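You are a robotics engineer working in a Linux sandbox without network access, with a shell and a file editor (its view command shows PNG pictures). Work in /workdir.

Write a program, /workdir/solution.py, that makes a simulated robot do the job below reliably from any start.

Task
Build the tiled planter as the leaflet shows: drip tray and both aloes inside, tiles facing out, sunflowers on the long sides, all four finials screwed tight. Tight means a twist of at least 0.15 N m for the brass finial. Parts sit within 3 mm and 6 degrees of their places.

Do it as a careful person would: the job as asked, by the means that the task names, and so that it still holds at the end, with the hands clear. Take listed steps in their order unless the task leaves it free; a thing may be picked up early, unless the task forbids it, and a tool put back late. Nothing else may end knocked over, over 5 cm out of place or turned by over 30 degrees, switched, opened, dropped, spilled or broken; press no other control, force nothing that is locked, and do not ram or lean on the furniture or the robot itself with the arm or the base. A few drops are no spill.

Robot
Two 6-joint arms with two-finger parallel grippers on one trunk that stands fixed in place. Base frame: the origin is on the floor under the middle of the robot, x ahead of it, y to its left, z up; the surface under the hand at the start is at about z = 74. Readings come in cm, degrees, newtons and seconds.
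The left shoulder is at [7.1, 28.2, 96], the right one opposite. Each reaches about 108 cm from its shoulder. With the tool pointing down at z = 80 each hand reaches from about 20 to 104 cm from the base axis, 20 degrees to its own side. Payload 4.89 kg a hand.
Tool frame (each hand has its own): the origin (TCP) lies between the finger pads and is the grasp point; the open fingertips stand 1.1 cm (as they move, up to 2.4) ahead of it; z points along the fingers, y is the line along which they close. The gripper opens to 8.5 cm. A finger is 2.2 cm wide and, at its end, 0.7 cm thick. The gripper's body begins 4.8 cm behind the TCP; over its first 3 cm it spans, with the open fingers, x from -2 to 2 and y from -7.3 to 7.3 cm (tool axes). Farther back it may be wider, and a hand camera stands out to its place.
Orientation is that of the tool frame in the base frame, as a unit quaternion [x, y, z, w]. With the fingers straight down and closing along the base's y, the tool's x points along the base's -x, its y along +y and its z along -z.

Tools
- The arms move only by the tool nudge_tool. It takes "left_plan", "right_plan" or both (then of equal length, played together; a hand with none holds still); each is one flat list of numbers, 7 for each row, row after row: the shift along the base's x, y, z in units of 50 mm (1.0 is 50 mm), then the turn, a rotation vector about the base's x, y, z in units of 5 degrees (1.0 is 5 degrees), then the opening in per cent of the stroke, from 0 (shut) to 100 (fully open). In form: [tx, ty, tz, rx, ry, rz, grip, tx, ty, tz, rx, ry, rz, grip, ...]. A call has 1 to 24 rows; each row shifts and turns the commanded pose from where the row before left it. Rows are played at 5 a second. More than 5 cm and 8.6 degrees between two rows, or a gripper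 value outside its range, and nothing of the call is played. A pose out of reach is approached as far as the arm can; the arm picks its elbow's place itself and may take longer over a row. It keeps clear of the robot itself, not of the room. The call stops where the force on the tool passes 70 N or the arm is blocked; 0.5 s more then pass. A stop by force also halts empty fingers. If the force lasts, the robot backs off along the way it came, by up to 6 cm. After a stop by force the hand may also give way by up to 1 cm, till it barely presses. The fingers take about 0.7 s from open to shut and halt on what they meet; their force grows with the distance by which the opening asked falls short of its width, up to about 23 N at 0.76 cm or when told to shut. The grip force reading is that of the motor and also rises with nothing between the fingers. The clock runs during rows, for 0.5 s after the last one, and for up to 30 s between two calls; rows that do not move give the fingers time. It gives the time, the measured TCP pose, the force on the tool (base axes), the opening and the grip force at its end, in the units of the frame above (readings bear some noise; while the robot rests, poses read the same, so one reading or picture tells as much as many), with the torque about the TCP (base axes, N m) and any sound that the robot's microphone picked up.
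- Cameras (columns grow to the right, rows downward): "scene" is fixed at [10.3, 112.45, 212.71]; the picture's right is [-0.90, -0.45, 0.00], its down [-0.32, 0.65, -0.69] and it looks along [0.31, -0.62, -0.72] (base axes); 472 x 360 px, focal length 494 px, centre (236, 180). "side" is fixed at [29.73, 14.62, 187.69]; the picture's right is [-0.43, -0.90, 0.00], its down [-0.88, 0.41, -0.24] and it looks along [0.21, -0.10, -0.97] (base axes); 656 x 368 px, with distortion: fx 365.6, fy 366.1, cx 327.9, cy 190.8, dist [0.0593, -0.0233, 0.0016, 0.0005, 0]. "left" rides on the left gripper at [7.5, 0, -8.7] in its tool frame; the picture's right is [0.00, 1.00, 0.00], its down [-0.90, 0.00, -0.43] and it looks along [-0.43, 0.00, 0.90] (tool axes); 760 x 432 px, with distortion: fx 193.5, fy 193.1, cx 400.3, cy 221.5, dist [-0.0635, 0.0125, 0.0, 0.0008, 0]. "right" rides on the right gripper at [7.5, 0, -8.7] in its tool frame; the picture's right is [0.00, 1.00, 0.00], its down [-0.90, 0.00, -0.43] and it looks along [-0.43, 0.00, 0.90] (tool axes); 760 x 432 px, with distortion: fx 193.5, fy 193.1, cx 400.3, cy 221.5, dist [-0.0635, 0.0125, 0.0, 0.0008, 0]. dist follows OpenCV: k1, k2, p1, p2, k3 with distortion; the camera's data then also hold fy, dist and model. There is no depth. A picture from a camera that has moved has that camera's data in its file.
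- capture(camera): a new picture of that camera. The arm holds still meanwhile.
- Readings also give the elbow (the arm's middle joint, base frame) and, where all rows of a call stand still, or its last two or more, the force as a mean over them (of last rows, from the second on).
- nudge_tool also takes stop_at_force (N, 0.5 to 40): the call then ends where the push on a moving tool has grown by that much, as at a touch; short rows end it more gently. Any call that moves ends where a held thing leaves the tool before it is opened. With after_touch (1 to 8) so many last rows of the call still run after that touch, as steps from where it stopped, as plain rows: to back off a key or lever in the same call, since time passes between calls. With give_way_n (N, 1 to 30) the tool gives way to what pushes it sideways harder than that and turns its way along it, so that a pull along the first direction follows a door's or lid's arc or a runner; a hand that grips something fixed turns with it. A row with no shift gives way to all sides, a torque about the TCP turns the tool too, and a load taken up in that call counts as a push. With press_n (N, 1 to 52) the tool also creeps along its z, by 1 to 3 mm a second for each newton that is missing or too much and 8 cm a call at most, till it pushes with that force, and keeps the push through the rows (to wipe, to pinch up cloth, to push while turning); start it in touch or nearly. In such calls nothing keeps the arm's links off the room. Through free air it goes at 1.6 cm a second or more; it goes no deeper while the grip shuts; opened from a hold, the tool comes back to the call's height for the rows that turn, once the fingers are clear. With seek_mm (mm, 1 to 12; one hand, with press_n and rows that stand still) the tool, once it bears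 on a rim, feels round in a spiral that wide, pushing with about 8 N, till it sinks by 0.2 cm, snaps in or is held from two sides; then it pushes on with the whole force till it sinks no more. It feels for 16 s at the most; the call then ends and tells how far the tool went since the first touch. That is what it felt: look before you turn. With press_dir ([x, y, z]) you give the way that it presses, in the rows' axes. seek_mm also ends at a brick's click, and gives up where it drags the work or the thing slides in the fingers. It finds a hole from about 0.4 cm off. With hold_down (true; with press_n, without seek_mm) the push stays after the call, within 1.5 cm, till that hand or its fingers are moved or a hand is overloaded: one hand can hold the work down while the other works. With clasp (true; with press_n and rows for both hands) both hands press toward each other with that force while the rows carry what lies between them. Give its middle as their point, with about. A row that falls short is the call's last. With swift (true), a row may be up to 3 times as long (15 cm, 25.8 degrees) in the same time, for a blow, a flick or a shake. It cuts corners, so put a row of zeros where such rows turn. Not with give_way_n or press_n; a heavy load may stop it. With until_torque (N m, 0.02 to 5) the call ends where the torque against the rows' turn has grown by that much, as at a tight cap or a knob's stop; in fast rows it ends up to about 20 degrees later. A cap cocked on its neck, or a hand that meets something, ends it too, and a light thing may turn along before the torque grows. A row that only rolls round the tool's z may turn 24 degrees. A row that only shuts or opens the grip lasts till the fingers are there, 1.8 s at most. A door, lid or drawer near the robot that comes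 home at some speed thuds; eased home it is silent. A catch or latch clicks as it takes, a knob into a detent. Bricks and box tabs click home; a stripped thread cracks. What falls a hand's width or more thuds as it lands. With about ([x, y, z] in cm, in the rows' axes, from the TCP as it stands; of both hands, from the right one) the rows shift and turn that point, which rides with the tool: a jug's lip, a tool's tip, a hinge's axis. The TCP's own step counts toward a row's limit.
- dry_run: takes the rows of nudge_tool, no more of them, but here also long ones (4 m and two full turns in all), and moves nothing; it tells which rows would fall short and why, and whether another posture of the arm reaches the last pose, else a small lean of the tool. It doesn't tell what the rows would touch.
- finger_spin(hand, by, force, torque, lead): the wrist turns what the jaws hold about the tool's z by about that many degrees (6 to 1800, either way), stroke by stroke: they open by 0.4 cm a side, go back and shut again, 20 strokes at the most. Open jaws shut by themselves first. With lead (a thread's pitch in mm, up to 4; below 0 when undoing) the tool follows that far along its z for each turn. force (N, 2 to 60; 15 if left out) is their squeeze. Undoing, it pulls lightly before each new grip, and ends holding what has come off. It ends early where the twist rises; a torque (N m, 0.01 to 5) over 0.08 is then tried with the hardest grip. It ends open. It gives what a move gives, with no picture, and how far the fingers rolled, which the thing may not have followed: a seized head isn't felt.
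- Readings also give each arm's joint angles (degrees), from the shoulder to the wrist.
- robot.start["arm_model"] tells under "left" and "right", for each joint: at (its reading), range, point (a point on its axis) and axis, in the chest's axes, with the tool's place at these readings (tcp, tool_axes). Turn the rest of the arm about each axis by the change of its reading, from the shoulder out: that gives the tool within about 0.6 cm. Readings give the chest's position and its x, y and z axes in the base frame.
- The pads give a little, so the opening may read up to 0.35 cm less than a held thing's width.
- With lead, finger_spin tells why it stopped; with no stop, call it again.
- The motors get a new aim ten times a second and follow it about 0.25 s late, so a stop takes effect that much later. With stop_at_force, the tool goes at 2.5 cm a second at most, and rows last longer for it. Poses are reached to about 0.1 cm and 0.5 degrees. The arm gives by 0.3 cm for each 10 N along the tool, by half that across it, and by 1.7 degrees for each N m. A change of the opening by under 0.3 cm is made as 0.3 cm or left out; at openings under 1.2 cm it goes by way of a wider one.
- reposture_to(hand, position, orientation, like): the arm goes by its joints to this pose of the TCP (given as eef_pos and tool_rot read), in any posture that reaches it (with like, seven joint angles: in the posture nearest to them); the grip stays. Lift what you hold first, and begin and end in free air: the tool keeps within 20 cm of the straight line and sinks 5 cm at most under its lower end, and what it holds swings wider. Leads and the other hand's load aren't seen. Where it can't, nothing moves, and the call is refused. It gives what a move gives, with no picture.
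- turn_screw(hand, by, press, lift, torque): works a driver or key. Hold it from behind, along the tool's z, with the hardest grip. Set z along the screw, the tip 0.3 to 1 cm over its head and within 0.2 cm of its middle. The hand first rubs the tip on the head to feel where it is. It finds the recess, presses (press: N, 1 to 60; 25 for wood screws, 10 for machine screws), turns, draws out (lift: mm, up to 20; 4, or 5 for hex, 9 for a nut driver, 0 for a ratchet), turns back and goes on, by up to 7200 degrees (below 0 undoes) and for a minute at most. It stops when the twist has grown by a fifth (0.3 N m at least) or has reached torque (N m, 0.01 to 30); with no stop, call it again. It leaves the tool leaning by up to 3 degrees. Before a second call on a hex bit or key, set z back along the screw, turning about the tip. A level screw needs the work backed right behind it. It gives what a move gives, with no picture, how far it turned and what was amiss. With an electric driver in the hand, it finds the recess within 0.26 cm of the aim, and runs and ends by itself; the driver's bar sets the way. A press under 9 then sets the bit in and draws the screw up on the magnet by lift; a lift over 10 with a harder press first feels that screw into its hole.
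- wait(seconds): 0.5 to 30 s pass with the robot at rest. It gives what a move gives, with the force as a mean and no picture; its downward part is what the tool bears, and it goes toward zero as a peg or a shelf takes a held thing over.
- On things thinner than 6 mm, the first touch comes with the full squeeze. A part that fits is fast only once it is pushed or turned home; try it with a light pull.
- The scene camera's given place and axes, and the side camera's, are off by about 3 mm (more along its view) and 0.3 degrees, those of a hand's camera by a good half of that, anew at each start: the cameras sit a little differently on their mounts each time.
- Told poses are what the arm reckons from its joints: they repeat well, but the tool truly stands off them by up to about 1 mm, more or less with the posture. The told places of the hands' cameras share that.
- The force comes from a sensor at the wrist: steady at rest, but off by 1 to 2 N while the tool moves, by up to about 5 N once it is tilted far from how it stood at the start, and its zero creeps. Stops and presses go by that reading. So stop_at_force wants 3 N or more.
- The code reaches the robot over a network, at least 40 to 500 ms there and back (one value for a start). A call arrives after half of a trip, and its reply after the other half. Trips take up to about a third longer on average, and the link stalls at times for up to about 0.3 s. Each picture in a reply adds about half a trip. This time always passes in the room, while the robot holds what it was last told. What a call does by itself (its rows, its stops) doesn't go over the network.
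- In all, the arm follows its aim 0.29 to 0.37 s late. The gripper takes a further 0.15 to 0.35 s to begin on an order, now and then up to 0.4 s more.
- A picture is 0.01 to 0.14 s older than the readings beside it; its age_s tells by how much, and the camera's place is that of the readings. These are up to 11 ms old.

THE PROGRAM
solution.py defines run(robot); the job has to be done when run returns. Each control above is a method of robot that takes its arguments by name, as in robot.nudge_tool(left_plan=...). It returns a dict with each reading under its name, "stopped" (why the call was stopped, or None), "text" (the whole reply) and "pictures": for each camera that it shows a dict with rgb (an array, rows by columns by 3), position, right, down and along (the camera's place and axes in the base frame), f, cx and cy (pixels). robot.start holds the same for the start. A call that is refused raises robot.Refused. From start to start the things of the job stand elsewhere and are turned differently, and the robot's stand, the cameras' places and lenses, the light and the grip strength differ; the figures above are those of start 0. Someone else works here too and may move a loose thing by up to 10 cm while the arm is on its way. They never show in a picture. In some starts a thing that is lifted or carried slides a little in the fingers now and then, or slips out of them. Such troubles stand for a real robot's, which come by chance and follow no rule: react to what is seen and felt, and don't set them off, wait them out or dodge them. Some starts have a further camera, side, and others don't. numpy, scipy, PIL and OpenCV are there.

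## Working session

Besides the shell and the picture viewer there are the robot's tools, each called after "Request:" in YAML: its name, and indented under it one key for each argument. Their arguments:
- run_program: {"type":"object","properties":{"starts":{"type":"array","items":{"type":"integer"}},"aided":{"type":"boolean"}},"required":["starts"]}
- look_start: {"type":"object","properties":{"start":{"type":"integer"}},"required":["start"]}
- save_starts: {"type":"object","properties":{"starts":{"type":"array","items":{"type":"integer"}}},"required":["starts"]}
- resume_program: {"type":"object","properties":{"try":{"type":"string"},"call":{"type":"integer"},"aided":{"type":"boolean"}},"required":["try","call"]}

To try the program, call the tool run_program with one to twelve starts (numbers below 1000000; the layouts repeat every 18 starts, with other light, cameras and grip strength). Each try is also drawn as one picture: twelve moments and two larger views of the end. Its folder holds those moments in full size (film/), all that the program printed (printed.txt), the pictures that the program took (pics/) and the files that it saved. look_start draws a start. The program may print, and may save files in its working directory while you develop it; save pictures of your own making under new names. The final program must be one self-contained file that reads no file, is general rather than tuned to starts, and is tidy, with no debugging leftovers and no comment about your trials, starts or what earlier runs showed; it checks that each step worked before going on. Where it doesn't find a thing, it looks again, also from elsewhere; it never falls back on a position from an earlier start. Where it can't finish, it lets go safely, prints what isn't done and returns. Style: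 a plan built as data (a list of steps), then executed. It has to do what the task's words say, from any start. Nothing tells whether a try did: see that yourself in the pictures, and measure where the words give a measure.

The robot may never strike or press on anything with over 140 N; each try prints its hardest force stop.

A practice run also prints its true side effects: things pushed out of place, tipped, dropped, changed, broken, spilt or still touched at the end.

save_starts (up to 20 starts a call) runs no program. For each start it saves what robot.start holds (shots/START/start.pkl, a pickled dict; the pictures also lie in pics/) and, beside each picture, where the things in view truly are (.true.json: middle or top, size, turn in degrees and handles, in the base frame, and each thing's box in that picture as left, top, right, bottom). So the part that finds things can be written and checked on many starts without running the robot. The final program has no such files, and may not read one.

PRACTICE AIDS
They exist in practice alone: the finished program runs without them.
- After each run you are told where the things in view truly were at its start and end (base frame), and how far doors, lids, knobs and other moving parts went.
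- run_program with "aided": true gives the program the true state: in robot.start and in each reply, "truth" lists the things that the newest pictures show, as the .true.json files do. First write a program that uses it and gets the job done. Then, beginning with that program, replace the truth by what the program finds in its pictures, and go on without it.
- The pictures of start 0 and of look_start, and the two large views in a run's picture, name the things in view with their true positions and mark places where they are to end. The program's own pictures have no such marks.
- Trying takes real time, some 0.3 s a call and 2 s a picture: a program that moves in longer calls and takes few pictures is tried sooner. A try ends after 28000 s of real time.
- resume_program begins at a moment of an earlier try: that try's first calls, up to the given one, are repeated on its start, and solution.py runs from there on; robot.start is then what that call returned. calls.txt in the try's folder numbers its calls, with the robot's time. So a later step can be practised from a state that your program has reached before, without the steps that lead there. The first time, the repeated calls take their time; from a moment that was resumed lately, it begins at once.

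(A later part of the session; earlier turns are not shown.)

Request:
run_program:
  starts: [67,68,69,70,71,72,73,74,75,76,77,78]
  aided: true

```text
start 67: the program ran to its end; ended at 1194 s after 586 calls; force stops 0; side effects: none; picture: runs/022_start67/film.png
truly, at the start (base frame, cm): planter base middle [75.3, -9.3, 80.1], turned -82.0 degrees; grooved post middle [51.3, 26.6, 78.1], turned -125.0 degrees; grooved post middle [81.1, 25.4, 78.1], turned -12.0 degrees; grooved post middle [77.8, 6.2, 78.1], turned 23.0 degrees; grooved post middle [64.2, 21.9, 78.1], turned 21.0 degrees; grooved post middle [56.1, 34.4, 78.1], turned 138.0 degrees; grooved post middle [50.3, 11.5, 78.1], turned 71.0 degrees; sunflower tile middle [55.5, 13.5, 78.6], turned -90.0 degrees; sunflower tile middle [63.5, 13.5, 78.6], turned -90.0 degrees; sunflower tile middle [67.5, 13.5, 78.6], turned -90.0 degrees; sunflower tile middle [75.5, 13.5, 78.6], turned -90.0 degrees; daisy tile middle [59.5, 13.5, 78.6], turned -90.0 degrees; daisy tile middle [71.5, 13.5, 78.6], turned -90.0 degrees; zinc drip tray middle [60.3, -38.5, 75.7], turned -102.0 degrees; potted aloe middle [48.8, -19.5, 80.4], turned 145.0 degrees; potted aloe middle [62.2, -16.4, 80.4], turned 173.0 degrees
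truly, at the end (base frame, cm): planter base middle [67.8, -5.0, 80.1], turned -33.0 degrees; grooved post middle [62.5, 3.8, 79.9], turned -120.0 degrees; grooved post middle [65.3, -8.8, 79.9], turned -33.0 degrees; grooved post middle [73.0, -13.8, 79.9], turned 58.0 degrees; grooved post middle [70.3, -1.2, 79.9], turned -33.0 degrees; grooved post middle [57.5, -3.9, 79.9], turned 57.0 degrees; grooved post middle [78.0, -6.1, 79.9], turned 55.0 degrees; sunflower tile middle [61.5, -6.4, 80.1], turned -33.0 degrees; sunflower tile middle [69.1, -11.3, 80.1], turned -33.0 degrees; sunflower tile middle [66.5, 1.3, 80.1], turned 147.0 degrees; sunflower tile middle [74.1, -3.6, 80.1], turned 148.0 degrees; daisy tile middle [75.5, -10.0, 80.1], turned 57.0 degrees; daisy tile middle [60.0, -0.1, 80.1], turned -123.0 degrees; zinc drip tray middle [67.7, -5.0, 77.5], turned -34.0 degrees; potted aloe middle [63.8, -2.5, 82.6], turned -144.0 degrees; potted aloe middle [71.5, -7.5, 82.6], turned -116.0 degrees
fit daisy tile 2 of 2: the daisy tile slipped out of the fingers
fit frame 1 of 1: the frame does not sit right
fit frame 1 of 1: there is no way to bring the frame to its place
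fit frame 1 of 1: there is no way to bring the frame to its place
fit frame 1 of 1: there is no way to bring the frame to its place
fit frame 1 of 1: there is no way to bring the frame to its place
fit frame 1 of 1: there is no way to bring the frame to its place
fit frame 1 of 1: there is no way to bring the frame to its place
fit frame 1 of 1: there is no way to bring the frame to its place
fit frame 1 of 1: there is no way to bring the frame to its place
fit frame 1 of 1: there is no way to bring the frame to its place
Not done: 'fit frame 1 of 1' and the 5 steps after it.

start 68: the program ran to its end; ended at 1916 s after 644 calls; force stops 0; side effects: none; picture: runs/022_start68/film.png
truly, at the start (base frame, cm): planter base middle [78.0, -12.4, 80.1], turned -104.0 degrees; grooved post middle [59.7, -1.2, 78.1], turned -159.0 degrees; grooved post middle [60.6, 26.8, 78.1], turned -168.0 degrees; grooved post middle [88.8, 4.8, 78.1], turned 145.0 degrees; grooved post middle [65.3, 18.7, 78.1], turned 36.0 degrees; grooved post middle [65.3, 34.6, 78.1], turned -35.0 degrees; grooved post middle [89.0, 14.9, 78.1], turned 2.0 degrees; sunflower tile middle [60.3, 6.4, 78.6], turned -91.0 degrees; sunflower tile middle [68.3, 6.2, 78.6], turned -91.0 degrees; sunflower tile middle [72.3, 6.2, 78.6], turned -91.0 degrees; sunflower tile middle [80.3, 6.0, 78.6], turned -91.0 degrees; daisy tile middle [64.3, 6.3, 78.6], turned -91.0 degrees; daisy tile middle [76.3, 6.1, 78.6], turned -91.0 degrees; zinc drip tray middle [65.0, -43.0, 75.7], turned -91.0 degrees; potted aloe middle [59.1, -17.4, 80.4], turned 63.0 degrees; potted aloe middle [56.2, -33.0, 80.4], turned -85.0 degrees
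truly, at the end (base frame, cm): planter base middle [67.5, -12.4, 80.1], turned -133.0 degrees; grooved post middle [64.7, -22.3, 79.9], turned 139.0 degrees; grooved post middle [70.9, -15.6, 79.9], turned 138.0 degrees; grooved post middle [70.4, -2.6, 79.9], turned 139.0 degrees; grooved post middle [57.8, -16.0, 79.9], turned 47.0 degrees; grooved post middle [64.2, -9.3, 79.9], turned -43.0 degrees; grooved post middle [77.2, -8.8, 79.9], turned -46.0 degrees; sunflower tile middle [60.9, -12.7, 80.1], turned -133.0 degrees; sunflower tile middle [67.8, -18.9, 80.1], turned 47.0 degrees; sunflower tile middle [74.0, -12.2, 80.1], turned 47.0 degrees; sunflower tile middle [67.3, -5.9, 80.1], turned -133.0 degrees; daisy tile middle [61.3, -19.2, 80.1], turned -43.0 degrees; daisy tile middle [73.8, -5.7, 80.1], turned 138.0 degrees; zinc drip tray middle [67.5, -12.4, 77.5], turned -133.0 degrees; potted aloe middle [70.7, -9.0, 82.6], turned 66.0 degrees; potted aloe middle [64.4, -15.8, 82.6], turned -68.0 degrees
The planter is built.

start 69: the program ran to its end; ended at 2152 s after 671 calls; force stops 0; side effects: none; picture: runs/022_start69/film.png
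truly, at the start (base frame, cm): planter base middle [65.8, -6.0, 80.1], turned -2.0 degrees; grooved post middle [63.3, 5.2, 78.1], turned 170.0 degrees; grooved post middle [57.5, 39.7, 78.1], turned -74.0 degrees; grooved post middle [73.2, 7.7, 78.1], turned -71.0 degrees; grooved post middle [45.8, 0.1, 78.1], turned -16.0 degrees; grooved post middle [60.4, 32.6, 78.1], turned 0.0 degrees; grooved post middle [55.4, 30.6, 78.1], turned -58.0 degrees; sunflower tile middle [50.2, 22.7, 78.6], turned -100.0 degrees; sunflower tile middle [58.0, 21.2, 78.6], turned -100.0 degrees; sunflower tile middle [62.0, 20.5, 78.6], turned -100.0 degrees; sunflower tile middle [69.9, 19.1, 78.6], turned -100.0 degrees; daisy tile middle [54.1, 22.0, 78.6], turned -100.0 degrees; daisy tile middle [65.9, 19.8, 78.6], turned -100.0 degrees; zinc drip tray middle [60.1, -29.0, 75.7], turned -86.0 degrees; potted aloe middle [43.0, -12.6, 80.4], turned -71.0 degrees; potted aloe middle [46.1, -36.2, 80.4], turned 39.0 degrees
truly, at the end (base frame, cm): planter base middle [65.7, -5.8, 80.1], turned -2.0 degrees; grooved post middle [74.7, -10.7, 79.9], turned 177.0 degrees; grooved post middle [56.3, -10.1, 79.9], turned -91.0 degrees; grooved post middle [75.0, -1.6, 79.9], turned -92.0 degrees; grooved post middle [65.8, -1.2, 79.9], turned -3.0 degrees; grooved post middle [56.7, -0.9, 79.9], turned -2.0 degrees; grooved post middle [65.5, -10.4, 79.9], turned -92.0 degrees; sunflower tile middle [60.9, -10.2, 80.1], turned -2.0 degrees; sunflower tile middle [70.2, -10.5, 80.1], turned -2.0 degrees; sunflower tile middle [61.2, -1.1, 80.1], turned 178.0 degrees; sunflower tile middle [70.5, -1.3, 80.1], turned 178.0 degrees; daisy tile middle [56.5, -5.5, 80.1], turned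 -92.0 degrees; daisy tile middle [74.8, -6.1, 80.1], turned 89.0 degrees; zinc drip tray middle [65.7, -5.8, 77.5], turned -2.0 degrees; potted aloe middle [70.3, -6.1, 82.6], turned -148.0 degrees; potted aloe middle [61.1, -5.7, 82.6], turned 170.0 degrees
The planter is built.

start 70: the program ran to its end; ended at 2222 s after 667 calls; force stops 0; side effects: none; picture: runs/022_start70/film.png
truly, at the start (base frame, cm): planter base middle [65.8, 3.5, 80.1], turned 58.0 degrees; grooved post middle [65.1, 45.3, 78.1], turned 167.0 degrees; grooved post middle [83.7, 37.3, 78.1], turned 124.0 degrees; grooved post middle [76.4, 44.9, 78.1], turned -35.0 degrees; grooved post middle [50.2, 38.5, 78.1], turned -24.0 degrees; grooved post middle [75.4, 39.4, 78.1], turned -105.0 degrees; grooved post middle [44.0, 13.9, 78.1], turned 99.0 degrees; sunflower tile middle [50.7, 27.9, 78.6], turned -99.0 degrees; sunflower tile middle [58.6, 26.7, 78.6], turned -99.0 degrees; sunflower tile middle [62.6, 26.1, 78.6], turned -99.0 degrees; sunflower tile middle [70.5, 24.9, 78.6], turned -99.0 degrees; daisy tile middle [54.7, 27.3, 78.6], turned -99.0 degrees; daisy tile middle [66.6, 25.5, 78.6], turned -99.0 degrees; zinc drip tray middle [55.7, -23.0, 75.7], turned -87.0 degrees; potted aloe middle [53.3, -39.9, 80.4], turned 54.0 degrees; potted aloe middle [45.9, -1.6, 80.4], turned 176.0 degrees
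truly, at the end (base frame, cm): planter base middle [65.7, 3.6, 80.1], turned 58.0 degrees; grooved post middle [61.8, 6.1, 79.9], turned 148.0 degrees; grooved post middle [69.5, 1.2, 79.9], turned 58.0 degrees; grooved post middle [66.6, 13.8, 79.9], turned -122.0 degrees; grooved post middle [56.9, -1.7, 79.9], turned -34.0 degrees; grooved post middle [74.4, 8.9, 79.9], turned 147.0 degrees; grooved post middle [64.7, -6.7, 79.9], turned 58.0 degrees; sunflower tile middle [64.2, 10.0, 80.1], turned -122.0 degrees; sunflower tile middle [59.4, 2.2, 80.1], turned -122.0 degrees; sunflower tile middle [67.1, -2.6, 80.1], turned 58.0 degrees; sunflower tile middle [72.0, 5.1, 80.1], turned 58.0 degrees; daisy tile middle [70.6, 11.5, 80.1], turned 148.0 degrees; daisy tile middle [60.8, -4.2, 80.1], turned -32.0 degrees; zinc drip tray middle [65.7, 3.6, 77.5], turned -122.0 degrees; potted aloe middle [68.1, 7.5, 82.6], turned 171.0 degrees; potted aloe middle [63.2, -0.4, 82.6], turned 175.0 degrees
screw on finial 2 of 4: the finial slipped out of the fingers
screw on finial 2 of 4: the left arm was stopped: stopped in row 2 (left hand): the held thing left the tool; the commanded pose is now the 
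The planter is built.

start 71: the program ran to its end; ended at 2306 s after 691 calls; force stops 0; side effects: none; picture: runs/022_start71/film.png
truly, at the start (base frame, cm): planter base middle [73.3, -6.0, 80.1], turned -6.0 degrees; grooved post middle [70.1, 39.9, 78.1], turned 133.0 degrees; grooved post middle [92.3, 32.0, 78.1], turned 143.0 degrees; grooved post middle [83.8, 7.6, 78.1], turned 125.0 degrees; grooved post middle [65.3, 34.1, 78.1], turned -75.0 degrees; grooved post middle [74.9, 44.9, 78.1], turned 140.0 degrees; grooved post middle [90.6, 21.8, 78.1], turned -1.0 degrees; sunflower tile middle [61.3, 26.8, 78.6], turned -97.0 degrees; sunflower tile middle [69.2, 25.8, 78.6], turned -97.0 degrees; sunflower tile middle [73.2, 25.4, 78.6], turned -97.0 degrees; sunflower tile middle [81.1, 24.4, 78.6], turned -97.0 degrees; daisy tile middle [65.2, 26.3, 78.6], turned -97.0 degrees; daisy tile middle [77.1, 24.9, 78.6], turned -97.0 degrees; zinc drip tray middle [68.7, -27.4, 75.7], turned -88.0 degrees; potted aloe middle [56.5, -20.1, 80.4], turned -52.0 degrees; potted aloe middle [64.2, -42.6, 80.4], turned -97.0 degrees
truly, at the end (base frame, cm): planter base middle [65.8, -7.8, 80.1], turned 4.0 degrees; grooved post middle [75.3, -11.8, 79.9], turned 96.0 degrees; grooved post middle [57.0, -13.1, 79.9], turned -176.0 degrees; grooved post middle [74.6, -2.5, 79.9], turned -175.0 degrees; grooved post middle [65.4, -3.3, 79.9], turned 5.0 degrees; grooved post middle [66.2, -12.4, 79.9], turned 94.0 degrees; grooved post middle [56.4, -3.9, 79.9], turned 4.0 degrees; sunflower tile middle [60.9, -3.6, 80.1], turned -176.0 degrees; sunflower tile middle [70.8, -12.1, 80.1], turned 4.0 degrees; sunflower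 tile middle [70.0, -3.0, 80.1], turned -175.0 degrees; sunflower tile middle [61.5, -12.7, 80.1], turned 4.0 degrees; daisy tile middle [56.7, -8.5, 80.1], turned -86.0 degrees; daisy tile middle [74.9, -7.0, 80.1], turned 95.0 degrees; zinc drip tray middle [65.9, -7.9, 77.5], turned 4.0 degrees; potted aloe middle [70.4, -7.5, 82.6], turned 28.0 degrees; potted aloe middle [61.3, -8.1, 82.6], turned 13.0 degrees
fit tray 1 of 1: the fingers missed the tray
The planter is built.

start 72: the program ran to its end; ended at 2070 s after 699 calls; force stops 0; side effects: none; picture: runs/022_start72/film.png
truly, at the start (base frame, cm): planter base middle [68.5, -3.0, 80.1], turned -90.0 degrees; grooved post middle [69.4, 32.1, 78.1], turned 118.0 degrees; grooved post middle [57.1, 29.1, 78.1], turned 50.0 degrees; grooved post middle [82.3, 28.1, 78.1], turned -57.0 degrees; grooved post middle [56.0, 37.3, 78.1], turned -89.0 degrees; grooved post middle [48.8, 29.6, 78.1], turned 71.0 degrees; grooved post middle [72.6, 27.1, 78.1], turned 154.0 degrees; sunflower tile middle [55.0, 16.9, 78.6], turned -84.0 degrees; sunflower tile middle [63.0, 17.7, 78.6], turned -84.0 degrees; sunflower tile middle [67.0, 18.1, 78.6], turned -84.0 degrees; sunflower tile middle [74.9, 19.0, 78.6], turned -84.0 degrees; daisy tile middle [59.0, 17.3, 78.6], turned -84.0 degrees; daisy tile middle [70.9, 18.6, 78.6], turned -84.0 degrees; zinc drip tray middle [62.7, -29.3, 75.7], turned -88.0 degrees; potted aloe middle [51.7, -31.4, 80.4], turned -41.0 degrees; potted aloe middle [53.4, -13.0, 80.4], turned 91.0 degrees
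truly, at the end (base frame, cm): planter base middle [68.4, -3.0, 80.1], turned -91.0 degrees; grooved post middle [63.8, -3.0, 79.9], turned 89.0 degrees; grooved post middle [63.7, -12.2, 79.9], turned 88.0 degrees; grooved post middle [73.0, -3.0, 79.9], turned -92.0 degrees; grooved post middle [63.9, 6.2, 79.9], turned -92.0 degrees; grooved post middle [73.1, 6.1, 79.9], turned 89.0 degrees; grooved post middle [72.9, -12.2, 79.9], turned -177.0 degrees; sunflower tile middle [63.9, 1.5, 80.1], turned -90.0 degrees; sunflower tile middle [63.7, -7.6, 80.1], turned -90.0 degrees; sunflower tile middle [73.0, -7.6, 80.1], turned 89.0 degrees; sunflower tile middle [73.0, 1.5, 80.1], turned 90.0 degrees; daisy tile middle [68.4, 6.2, 80.1], turned -180.0 degrees; daisy tile middle [68.3, -12.3, 80.1], turned 0.0 degrees; zinc drip tray middle [68.4, -3.0, 77.5], turned -90.0 degrees; potted aloe middle [68.5, 1.5, 82.6], turned 108.0 degrees; potted aloe middle [68.4, -7.5, 82.6], turned 120.0 degrees
The planter is built.

start 73: the program ran to its end; ended at 2387 s after 797 calls; force stops 0; side effects: none; picture: runs/022_start73/film.png
truly, at the start (base frame, cm): planter base middle [80.1, -2.9, 80.1], turned 2.0 degrees; grooved post middle [86.8, 33.9, 78.1], turned -9.0 degrees; grooved post middle [77.8, 39.4, 78.1], turned 77.0 degrees; grooved post middle [73.9, 46.5, 78.1], turned 167.0 degrees; grooved post middle [86.6, 12.0, 78.1], turned 31.0 degrees; grooved post middle [70.6, 28.9, 78.1], turned -72.0 degrees; grooved post middle [89.7, 23.3, 78.1], turned -130.0 degrees; sunflower tile middle [59.7, 13.5, 78.6], turned -70.0 degrees; sunflower tile middle [67.2, 16.3, 78.6], turned -70.0 degrees; sunflower tile middle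 [71.0, 17.7, 78.6], turned -70.0 degrees; sunflower tile middle [78.5, 20.5, 78.6], turned -70.0 degrees; daisy tile middle [63.5, 14.9, 78.6], turned -70.0 degrees; daisy tile middle [74.7, 19.1, 78.6], turned -70.0 degrees; zinc drip tray middle [80.2, -20.6, 75.7], turned -117.0 degrees; potted aloe middle [60.8, -20.6, 80.4], turned 157.0 degrees; potted aloe middle [58.4, -32.0, 80.4], turned -101.0 degrees
truly, at the end (base frame, cm): planter base middle [75.6, -0.1, 80.1], turned 60.0 degrees; grooved post middle [79.6, -2.4, 79.9], turned -30.0 degrees; grooved post middle [76.1, 10.2, 79.9], turned 61.0 degrees; grooved post middle [84.2, 5.5, 79.9], turned 149.0 degrees; grooved post middle [67.0, -5.8, 79.9], turned -31.0 degrees; grooved post middle [75.0, -10.4, 79.9], turned -118.0 degrees; grooved post middle [71.7, 2.2, 79.9], turned -120.0 degrees; sunflower tile middle [69.5, -1.8, 80.1], turned -120.0 degrees; sunflower tile middle [77.3, -6.5, 80.1], turned 60.0 degrees; sunflower tile middle [81.9, 1.5, 80.1], turned 61.0 degrees; sunflower tile middle [73.9, 6.1, 80.1], turned -119.0 degrees; daisy tile middle [71.1, -8.2, 80.1], turned -30.0 degrees; daisy tile middle [80.1, 7.9, 80.1], turned 150.0 degrees; zinc drip tray middle [75.6, -0.2, 77.5], turned -120.0 degrees; potted aloe middle [73.3, -4.1, 82.6], turned -128.0 degrees; potted aloe middle [77.9, 3.9, 82.6], turned 19.0 degrees
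fit post 1 of 6: the left hand met something
fit post 1 of 6: the left hand met something
fit post 4 of 6: the post slipped out of the fingers
The planter is built.

start 74: the program ran to its end; ended at 2131 s after 758 calls; force stops 0; side effects: none; picture: runs/022_start74/film.png
truly, at the start (base frame, cm): planter base middle [85.9, 1.0, 80.1], turned -93.0 degrees; grooved post middle [62.4, 32.8, 78.1], turned -27.0 degrees; grooved post middle [82.0, 32.7, 78.1], turned -88.0 degrees; grooved post middle [84.9, 48.6, 78.1], turned 109.0 degrees; grooved post middle [79.1, 39.2, 78.1], turned 110.0 degrees; grooved post middle [73.4, 8.6, 78.1], turned 97.0 degrees; grooved post middle [90.6, 40.2, 78.1], turned -167.0 degrees; sunflower tile middle [69.9, 23.5, 78.6], turned -90.0 degrees; sunflower tile middle [77.9, 23.6, 78.6], turned -90.0 degrees; sunflower tile middle [81.9, 23.6, 78.6], turned -90.0 degrees; sunflower tile middle [89.9, 23.7, 78.6], turned -90.0 degrees; daisy tile middle [73.9, 23.5, 78.6], turned -90.0 degrees; daisy tile middle [85.9, 23.6, 78.6], turned -90.0 degrees; zinc drip tray middle [77.5, -23.8, 75.7], turned -90.0 degrees; potted aloe middle [70.9, -4.1, 80.4], turned 177.0 degrees; potted aloe middle [73.4, -43.0, 80.4], turned 47.0 degrees
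truly, at the end (base frame, cm): planter base middle [75.3, 6.8, 80.1], turned -23.0 degrees; grooved post middle [77.0, 11.0, 79.9], turned -23.0 degrees; grooved post middle [81.8, -1.0, 79.9], turned -111.0 degrees; grooved post middle [68.6, 14.6, 79.9], turned 67.0 degrees; grooved post middle [73.4, 2.6, 79.9], turned 65.0 degrees; grooved post middle [85.5, 7.4, 79.9], turned 66.0 degrees; grooved post middle [65.0, 6.2, 79.9], turned 158.0 degrees; sunflower tile middle [72.7, 12.8, 80.1], turned 157.0 degrees; sunflower tile middle [77.6, 0.7, 80.1], turned -23.0 degrees; sunflower tile middle [81.3, 9.2, 80.1], turned 157.0 degrees; sunflower tile middle [69.3, 4.4, 80.1], turned -23.0 degrees; daisy tile middle [66.8, 10.3, 80.1], turned -113.0 degrees; daisy tile middle [83.6, 3.2, 80.1], turned 67.0 degrees; zinc drip tray middle [75.3, 6.9, 77.5], turned 157.0 degrees; potted aloe middle [79.5, 5.0, 82.6], turned 123.0 degrees; potted aloe middle [71.0, 8.7, 82.6], turned 97.0 degrees
The planter is built.

start 75: the program ran to its end; ended at 2262 s after 809 calls; force stops 0; side effects: none; picture: runs/022_start75/film.png
truly, at the start (base frame, cm): planter base middle [86.4, 3.2, 80.1], turned -90.0 degrees; grooved post middle [104.5, 36.6, 78.1], turned 7.0 degrees; grooved post middle [94.3, 23.9, 78.1], turned -141.0 degrees; grooved post middle [67.8, 10.2, 78.1], turned -80.0 degrees; grooved post middle [76.8, 40.4, 78.1], turned 149.0 degrees; grooved post middle [82.7, 45.7, 78.1], turned -155.0 degrees; grooved post middle [93.8, 30.3, 78.1], turned -179.0 degrees; sunflower tile middle [68.7, 20.8, 78.6], turned -82.0 degrees; sunflower tile middle [76.6, 21.9, 78.6], turned -82.0 degrees; sunflower tile middle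 [80.6, 22.5, 78.6], turned -82.0 degrees; sunflower tile middle [88.5, 23.6, 78.6], turned -82.0 degrees; daisy tile middle [72.6, 21.4, 78.6], turned -82.0 degrees; daisy tile middle [84.5, 23.0, 78.6], turned -82.0 degrees; zinc drip tray middle [76.9, -32.7, 75.7], turned 139.0 degrees; potted aloe middle [64.6, -18.7, 80.4], turned -171.0 degrees; potted aloe middle [70.1, -2.2, 80.4], turned -103.0 degrees
truly, at the end (base frame, cm): planter base middle [75.0, 6.2, 80.1], turned -177.0 degrees; grooved post middle [83.9, 11.2, 79.9], turned -86.0 degrees; grooved post middle [84.4, 2.1, 79.9], turned -87.0 degrees; grooved post middle [66.0, 1.0, 79.9], turned -89.0 degrees; grooved post middle [65.6, 10.2, 79.9], turned -177.0 degrees; grooved post middle [75.2, 1.6, 79.9], turned -177.0 degrees; grooved post middle [74.7, 10.7, 79.9], turned 93.0 degrees; sunflower tile middle [70.7, 1.3, 80.1], turned 4.0 degrees; sunflower tile middle [79.7, 1.8, 80.1], turned 3.0 degrees; sunflower tile middle [70.2, 10.5, 80.1], turned -177.0 degrees; sunflower tile middle [79.4, 11.0, 80.1], turned -177.0 degrees; daisy tile middle [65.8, 5.7, 80.1], turned -87.0 degrees; daisy tile middle [84.2, 6.6, 80.1], turned 93.0 degrees; zinc drip tray middle [74.9, 6.2, 77.5], turned -177.0 degrees; potted aloe middle [79.5, 6.3, 82.6], turned -153.0 degrees; potted aloe middle [70.4, 6.0, 82.6], turned -115.0 degrees
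fit tray 1 of 1: the tray does not sit right
fit tray 1 of 1: the tray does not sit right
The planter is built.

start 76: the program ran to its end; ended at 1071 s after 503 calls; force stops 0; side effects: none; picture: runs/022_start76/film.png
truly, at the start (base frame, cm): planter base middle [79.4, 0.6, 80.1], turned -35.0 degrees; grooved post middle [80.7, 35.5, 78.1], turned -25.0 degrees; grooved post middle [89.1, 30.0, 78.1], turned -172.0 degrees; grooved post middle [91.0, 44.1, 78.1], turned -92.0 degrees; grooved post middle [57.5, 14.5, 78.1], turned -62.0 degrees; grooved post middle [71.3, 39.8, 78.1], turned 168.0 degrees; grooved post middle [91.4, 19.7, 78.1], turned -83.0 degrees; sunflower tile middle [66.1, 22.3, 78.6], turned -88.0 degrees; sunflower tile middle [74.1, 22.6, 78.6], turned -88.0 degrees; sunflower tile middle [78.1, 22.8, 78.6], turned -88.0 degrees; sunflower tile middle [86.1, 23.1, 78.6], turned -88.0 degrees; daisy tile middle [70.1, 22.5, 78.6], turned -88.0 degrees; daisy tile middle [82.1, 22.9, 78.6], turned -88.0 degrees; zinc drip tray middle [68.5, -38.7, 75.7], turned -52.0 degrees; potted aloe middle [61.7, -9.2, 80.4], turned -90.0 degrees; potted aloe middle [70.8, -18.6, 80.4], turned 158.0 degrees
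truly, at the end (base frame, cm): planter base middle [76.3, 5.1, 80.1], turned -92.0 degrees; grooved post middle [80.8, 5.0, 79.9], turned -1.0 degrees; grooved post middle [71.3, -3.8, 79.9], turned 178.0 degrees; grooved post middle [81.4, 14.1, 79.9], turned -92.0 degrees; grooved post middle [80.5, -4.2, 79.9], turned -92.0 degrees; grooved post middle [71.7, 5.4, 79.9], turned 178.0 degrees; grooved post middle [72.1, 14.5, 79.9], turned -93.0 degrees; sunflower tile middle [71.5, 0.8, 80.1], turned -92.0 degrees; sunflower tile middle [81.0, 9.6, 80.1], turned 86.0 degrees; sunflower tile middle [80.6, 0.3, 80.1], turned 88.0 degrees; sunflower tile middle [71.9, 9.9, 80.1], turned -92.0 degrees; daisy tile middle [76.8, 14.3, 80.1], turned 178.0 degrees; daisy tile middle [75.9, -4.0, 80.1], turned -2.0 degrees; zinc drip tray middle [76.3, 5.2, 77.5], turned -92.0 degrees; potted aloe middle [76.1, 0.5, 82.6], turned 28.0 degrees; potted aloe middle [76.6, 9.7, 82.6], turned -69.0 degrees
fit frame 1 of 1: the frame does not sit right
fit frame 1 of 1: there is no way to bring the frame to its place
fit frame 1 of 1: there is no way to bring the frame to its place
fit frame 1 of 1: there is no way to bring the frame to its place
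fit frame 1 of 1: there is no way to bring the frame to its place
fit frame 1 of 1: there is no way to bring the frame to its place
fit frame 1 of 1: there is no way to bring the frame to its place
fit frame 1 of 1: there is no way to bring the frame to its place
fit frame 1 of 1: there is no way to bring the frame to its place
fit frame 1 of 1: there is no way to bring the frame to its place
Not done: 'fit frame 1 of 1' and the 5 steps after it.

start 77: the program ran to its end; ended at 1953 s after 643 calls; force stops 0; side effects: none; picture: runs/022_start77/film.png
truly, at the start (base frame, cm): planter base middle [74.7, -14.4, 80.1], turned 104.0 degrees; grooved post middle [86.3, 3.2, 78.1], turned 59.0 degrees; grooved post middle [71.7, 17.2, 78.1], turned -88.0 degrees; grooved post middle [48.7, 29.9, 78.1], turned -110.0 degrees; grooved post middle [69.2, 24.3, 78.1], turned -117.0 degrees; grooved post middle [59.6, 17.7, 78.1], turned -157.0 degrees; grooved post middle [70.8, 35.0, 78.1], turned 33.0 degrees; sunflower tile middle [54.9, 10.0, 78.6], turned -91.0 degrees; sunflower tile middle [62.9, 9.9, 78.6], turned -91.0 degrees; sunflower tile middle [66.9, 9.8, 78.6], turned -91.0 degrees; sunflower tile middle [74.9, 9.7, 78.6], turned -91.0 degrees; daisy tile middle [58.9, 9.9, 78.6], turned -91.0 degrees; daisy tile middle [70.9, 9.7, 78.6], turned -91.0 degrees; zinc drip tray middle [63.0, -40.8, 75.7], turned -90.0 degrees; potted aloe middle [53.3, -32.4, 80.4], turned -105.0 degrees; potted aloe middle [50.1, -41.2, 80.4], turned 128.0 degrees
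truly, at the end (base frame, cm): planter base middle [68.4, -9.7, 80.1], turned 55.0 degrees; grooved post middle [69.9, 0.4, 79.9], turned 55.0 degrees; grooved post middle [59.4, -14.6, 79.9], turned -125.0 degrees; grooved post middle [64.6, -7.1, 79.9], turned -126.0 degrees; grooved post middle [72.1, -12.4, 79.9], turned -125.0 degrees; grooved post middle [66.9, -19.9, 79.9], turned -127.0 degrees; grooved post middle [77.5, -4.9, 79.9], turned -36.0 degrees; sunflower tile middle [62.0, -10.9, 80.1], turned -125.0 degrees; sunflower tile middle [74.8, -8.7, 80.1], turned 55.0 degrees; sunflower tile middle [69.5, -16.1, 80.1], turned 55.0 degrees; sunflower tile middle [67.3, -3.4, 80.1], turned -125.0 degrees; daisy tile middle [63.1, -17.3, 80.1], turned -35.0 degrees; daisy tile middle [73.8, -2.3, 80.1], turned 144.0 degrees; zinc drip tray middle [68.4, -9.8, 77.5], turned -125.0 degrees; potted aloe middle [65.7, -13.5, 82.6], turned -78.0 degrees; potted aloe middle [71.0, -5.9, 82.6], turned -101.0 degrees
The planter is built.

start 78: the program ran to its end; ended at 2242 s after 752 calls; force stops 0; side effects: none; picture: runs/022_start78/film.png
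truly, at the start (base frame, cm): planter base middle [67.4, 3.4, 80.1], turned -94.0 degrees; grooved post middle [50.0, 46.7, 78.1], turned -46.0 degrees; grooved post middle [50.5, 40.6, 78.1], turned 174.0 degrees; grooved post middle [54.8, 12.0, 78.1], turned -171.0 degrees; grooved post middle [54.1, 17.2, 78.1], turned 41.0 degrees; grooved post middle [69.4, 43.1, 78.1], turned 27.0 degrees; grooved post middle [60.3, 37.4, 78.1], turned -40.0 degrees; sunflower tile middle [53.4, 24.7, 78.6], turned -89.0 degrees; sunflower tile middle [61.4, 24.8, 78.6], turned -89.0 degrees; sunflower tile middle [65.4, 24.8, 78.6], turned -89.0 degrees; sunflower tile middle [73.4, 24.9, 78.6], turned -89.0 degrees; daisy tile middle [57.4, 24.7, 78.6], turned -89.0 degrees; daisy tile middle [69.4, 24.9, 78.6], turned -89.0 degrees; zinc drip tray middle [58.9, -29.9, 75.7], turned 7.0 degrees; potted aloe middle [47.6, -14.6, 80.4], turned 110.0 degrees; potted aloe middle [64.5, -41.0, 80.4], turned 177.0 degrees
truly, at the end (base frame, cm): planter base middle [67.1, 3.4, 80.1], turned -95.0 degrees; grooved post middle [63.4, 13.0, 79.9], turned -95.0 degrees; grooved post middle [62.5, 3.8, 79.9], turned 175.0 degrees; grooved post middle [70.8, -6.1, 79.9], turned 85.0 degrees; grooved post middle [61.7, -5.3, 79.9], turned 86.0 degrees; grooved post middle [72.5, 12.2, 79.9], turned -5.0 degrees; grooved post middle [71.6, 3.0, 79.9], turned -94.0 degrees; sunflower tile middle [62.9, 8.4, 80.1], turned -95.0 degrees; sunflower tile middle [62.1, -0.7, 80.1], turned -95.0 degrees; sunflower tile middle [72.0, 7.6, 80.1], turned 85.0 degrees; sunflower tile middle [71.2, -1.6, 80.1], turned 85.0 degrees; daisy tile middle [68.0, 12.6, 80.1], turned 175.0 degrees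; daisy tile middle [66.3, -5.7, 80.1], turned -5.0 degrees; zinc drip tray middle [67.0, 3.4, 77.5], turned 85.0 degrees; potted aloe middle [66.8, -1.3, 82.6], turned 60.0 degrees; potted aloe middle [67.5, 8.0, 82.6], turned -37.0 degrees
screw on finial 3 of 4: the finial slipped out of the fingers
screw on finial 4 of 4: the finial slipped out of the fingers
screw on finial 4 of 4: the finial slipped out of the fingers
screw on finial 4 of 4: there is no way to bring the finial to its place
screw on finial 4 of 4: there is no way to bring the finial to its place
screw on finial 4 of 4: there is no way to bring the finial to its place
screw on finial 4 of 4: there is no way to bring the finial to its place
screw on finial 4 of 4: there is no way to bring the finial to its place
screw on finial 4 of 4: there is no way to bring the finial to its place
screw on finial 4 of 4: there is no way to bring the finial to its place
screw on finial 4 of 4: there is no way to bring the finial to its place
Not done: 'screw on finial 4 of 4' and the 1 steps after it.
```

```bash
cd /workdir; ls; ls runs | tail -30; wc -l src/*
```

```text
dev
pics
runs
shots
solution.py
src
start0
up.py
v
020_start55
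020_start56
020_start57
020_start58
020_start59
020_start60
020_start61
020_start62
020_start63
020_start64
020_start65
020_start66
021_start48
021_start56
021_start57
021_start59
021_start61
021_start65
022_start67
022_start68
022_start69
022_start70
022_start71
022_start72
022_start73
022_start74
022_start75
022_start76
022_start77
022_start78
    20 src/00_head.py
    37 src/05_dev.py
   267 src/10_geometry.py
   225 src/20_parts.py
   205 src/30_vision.py
   271 src/35_finding.py
   197 src/40_arm.py
   332 src/50_planning.py
   262 src/55_seeing.py
   389 src/60_work.py
    83 src/70_plan.py
  2288 total
```

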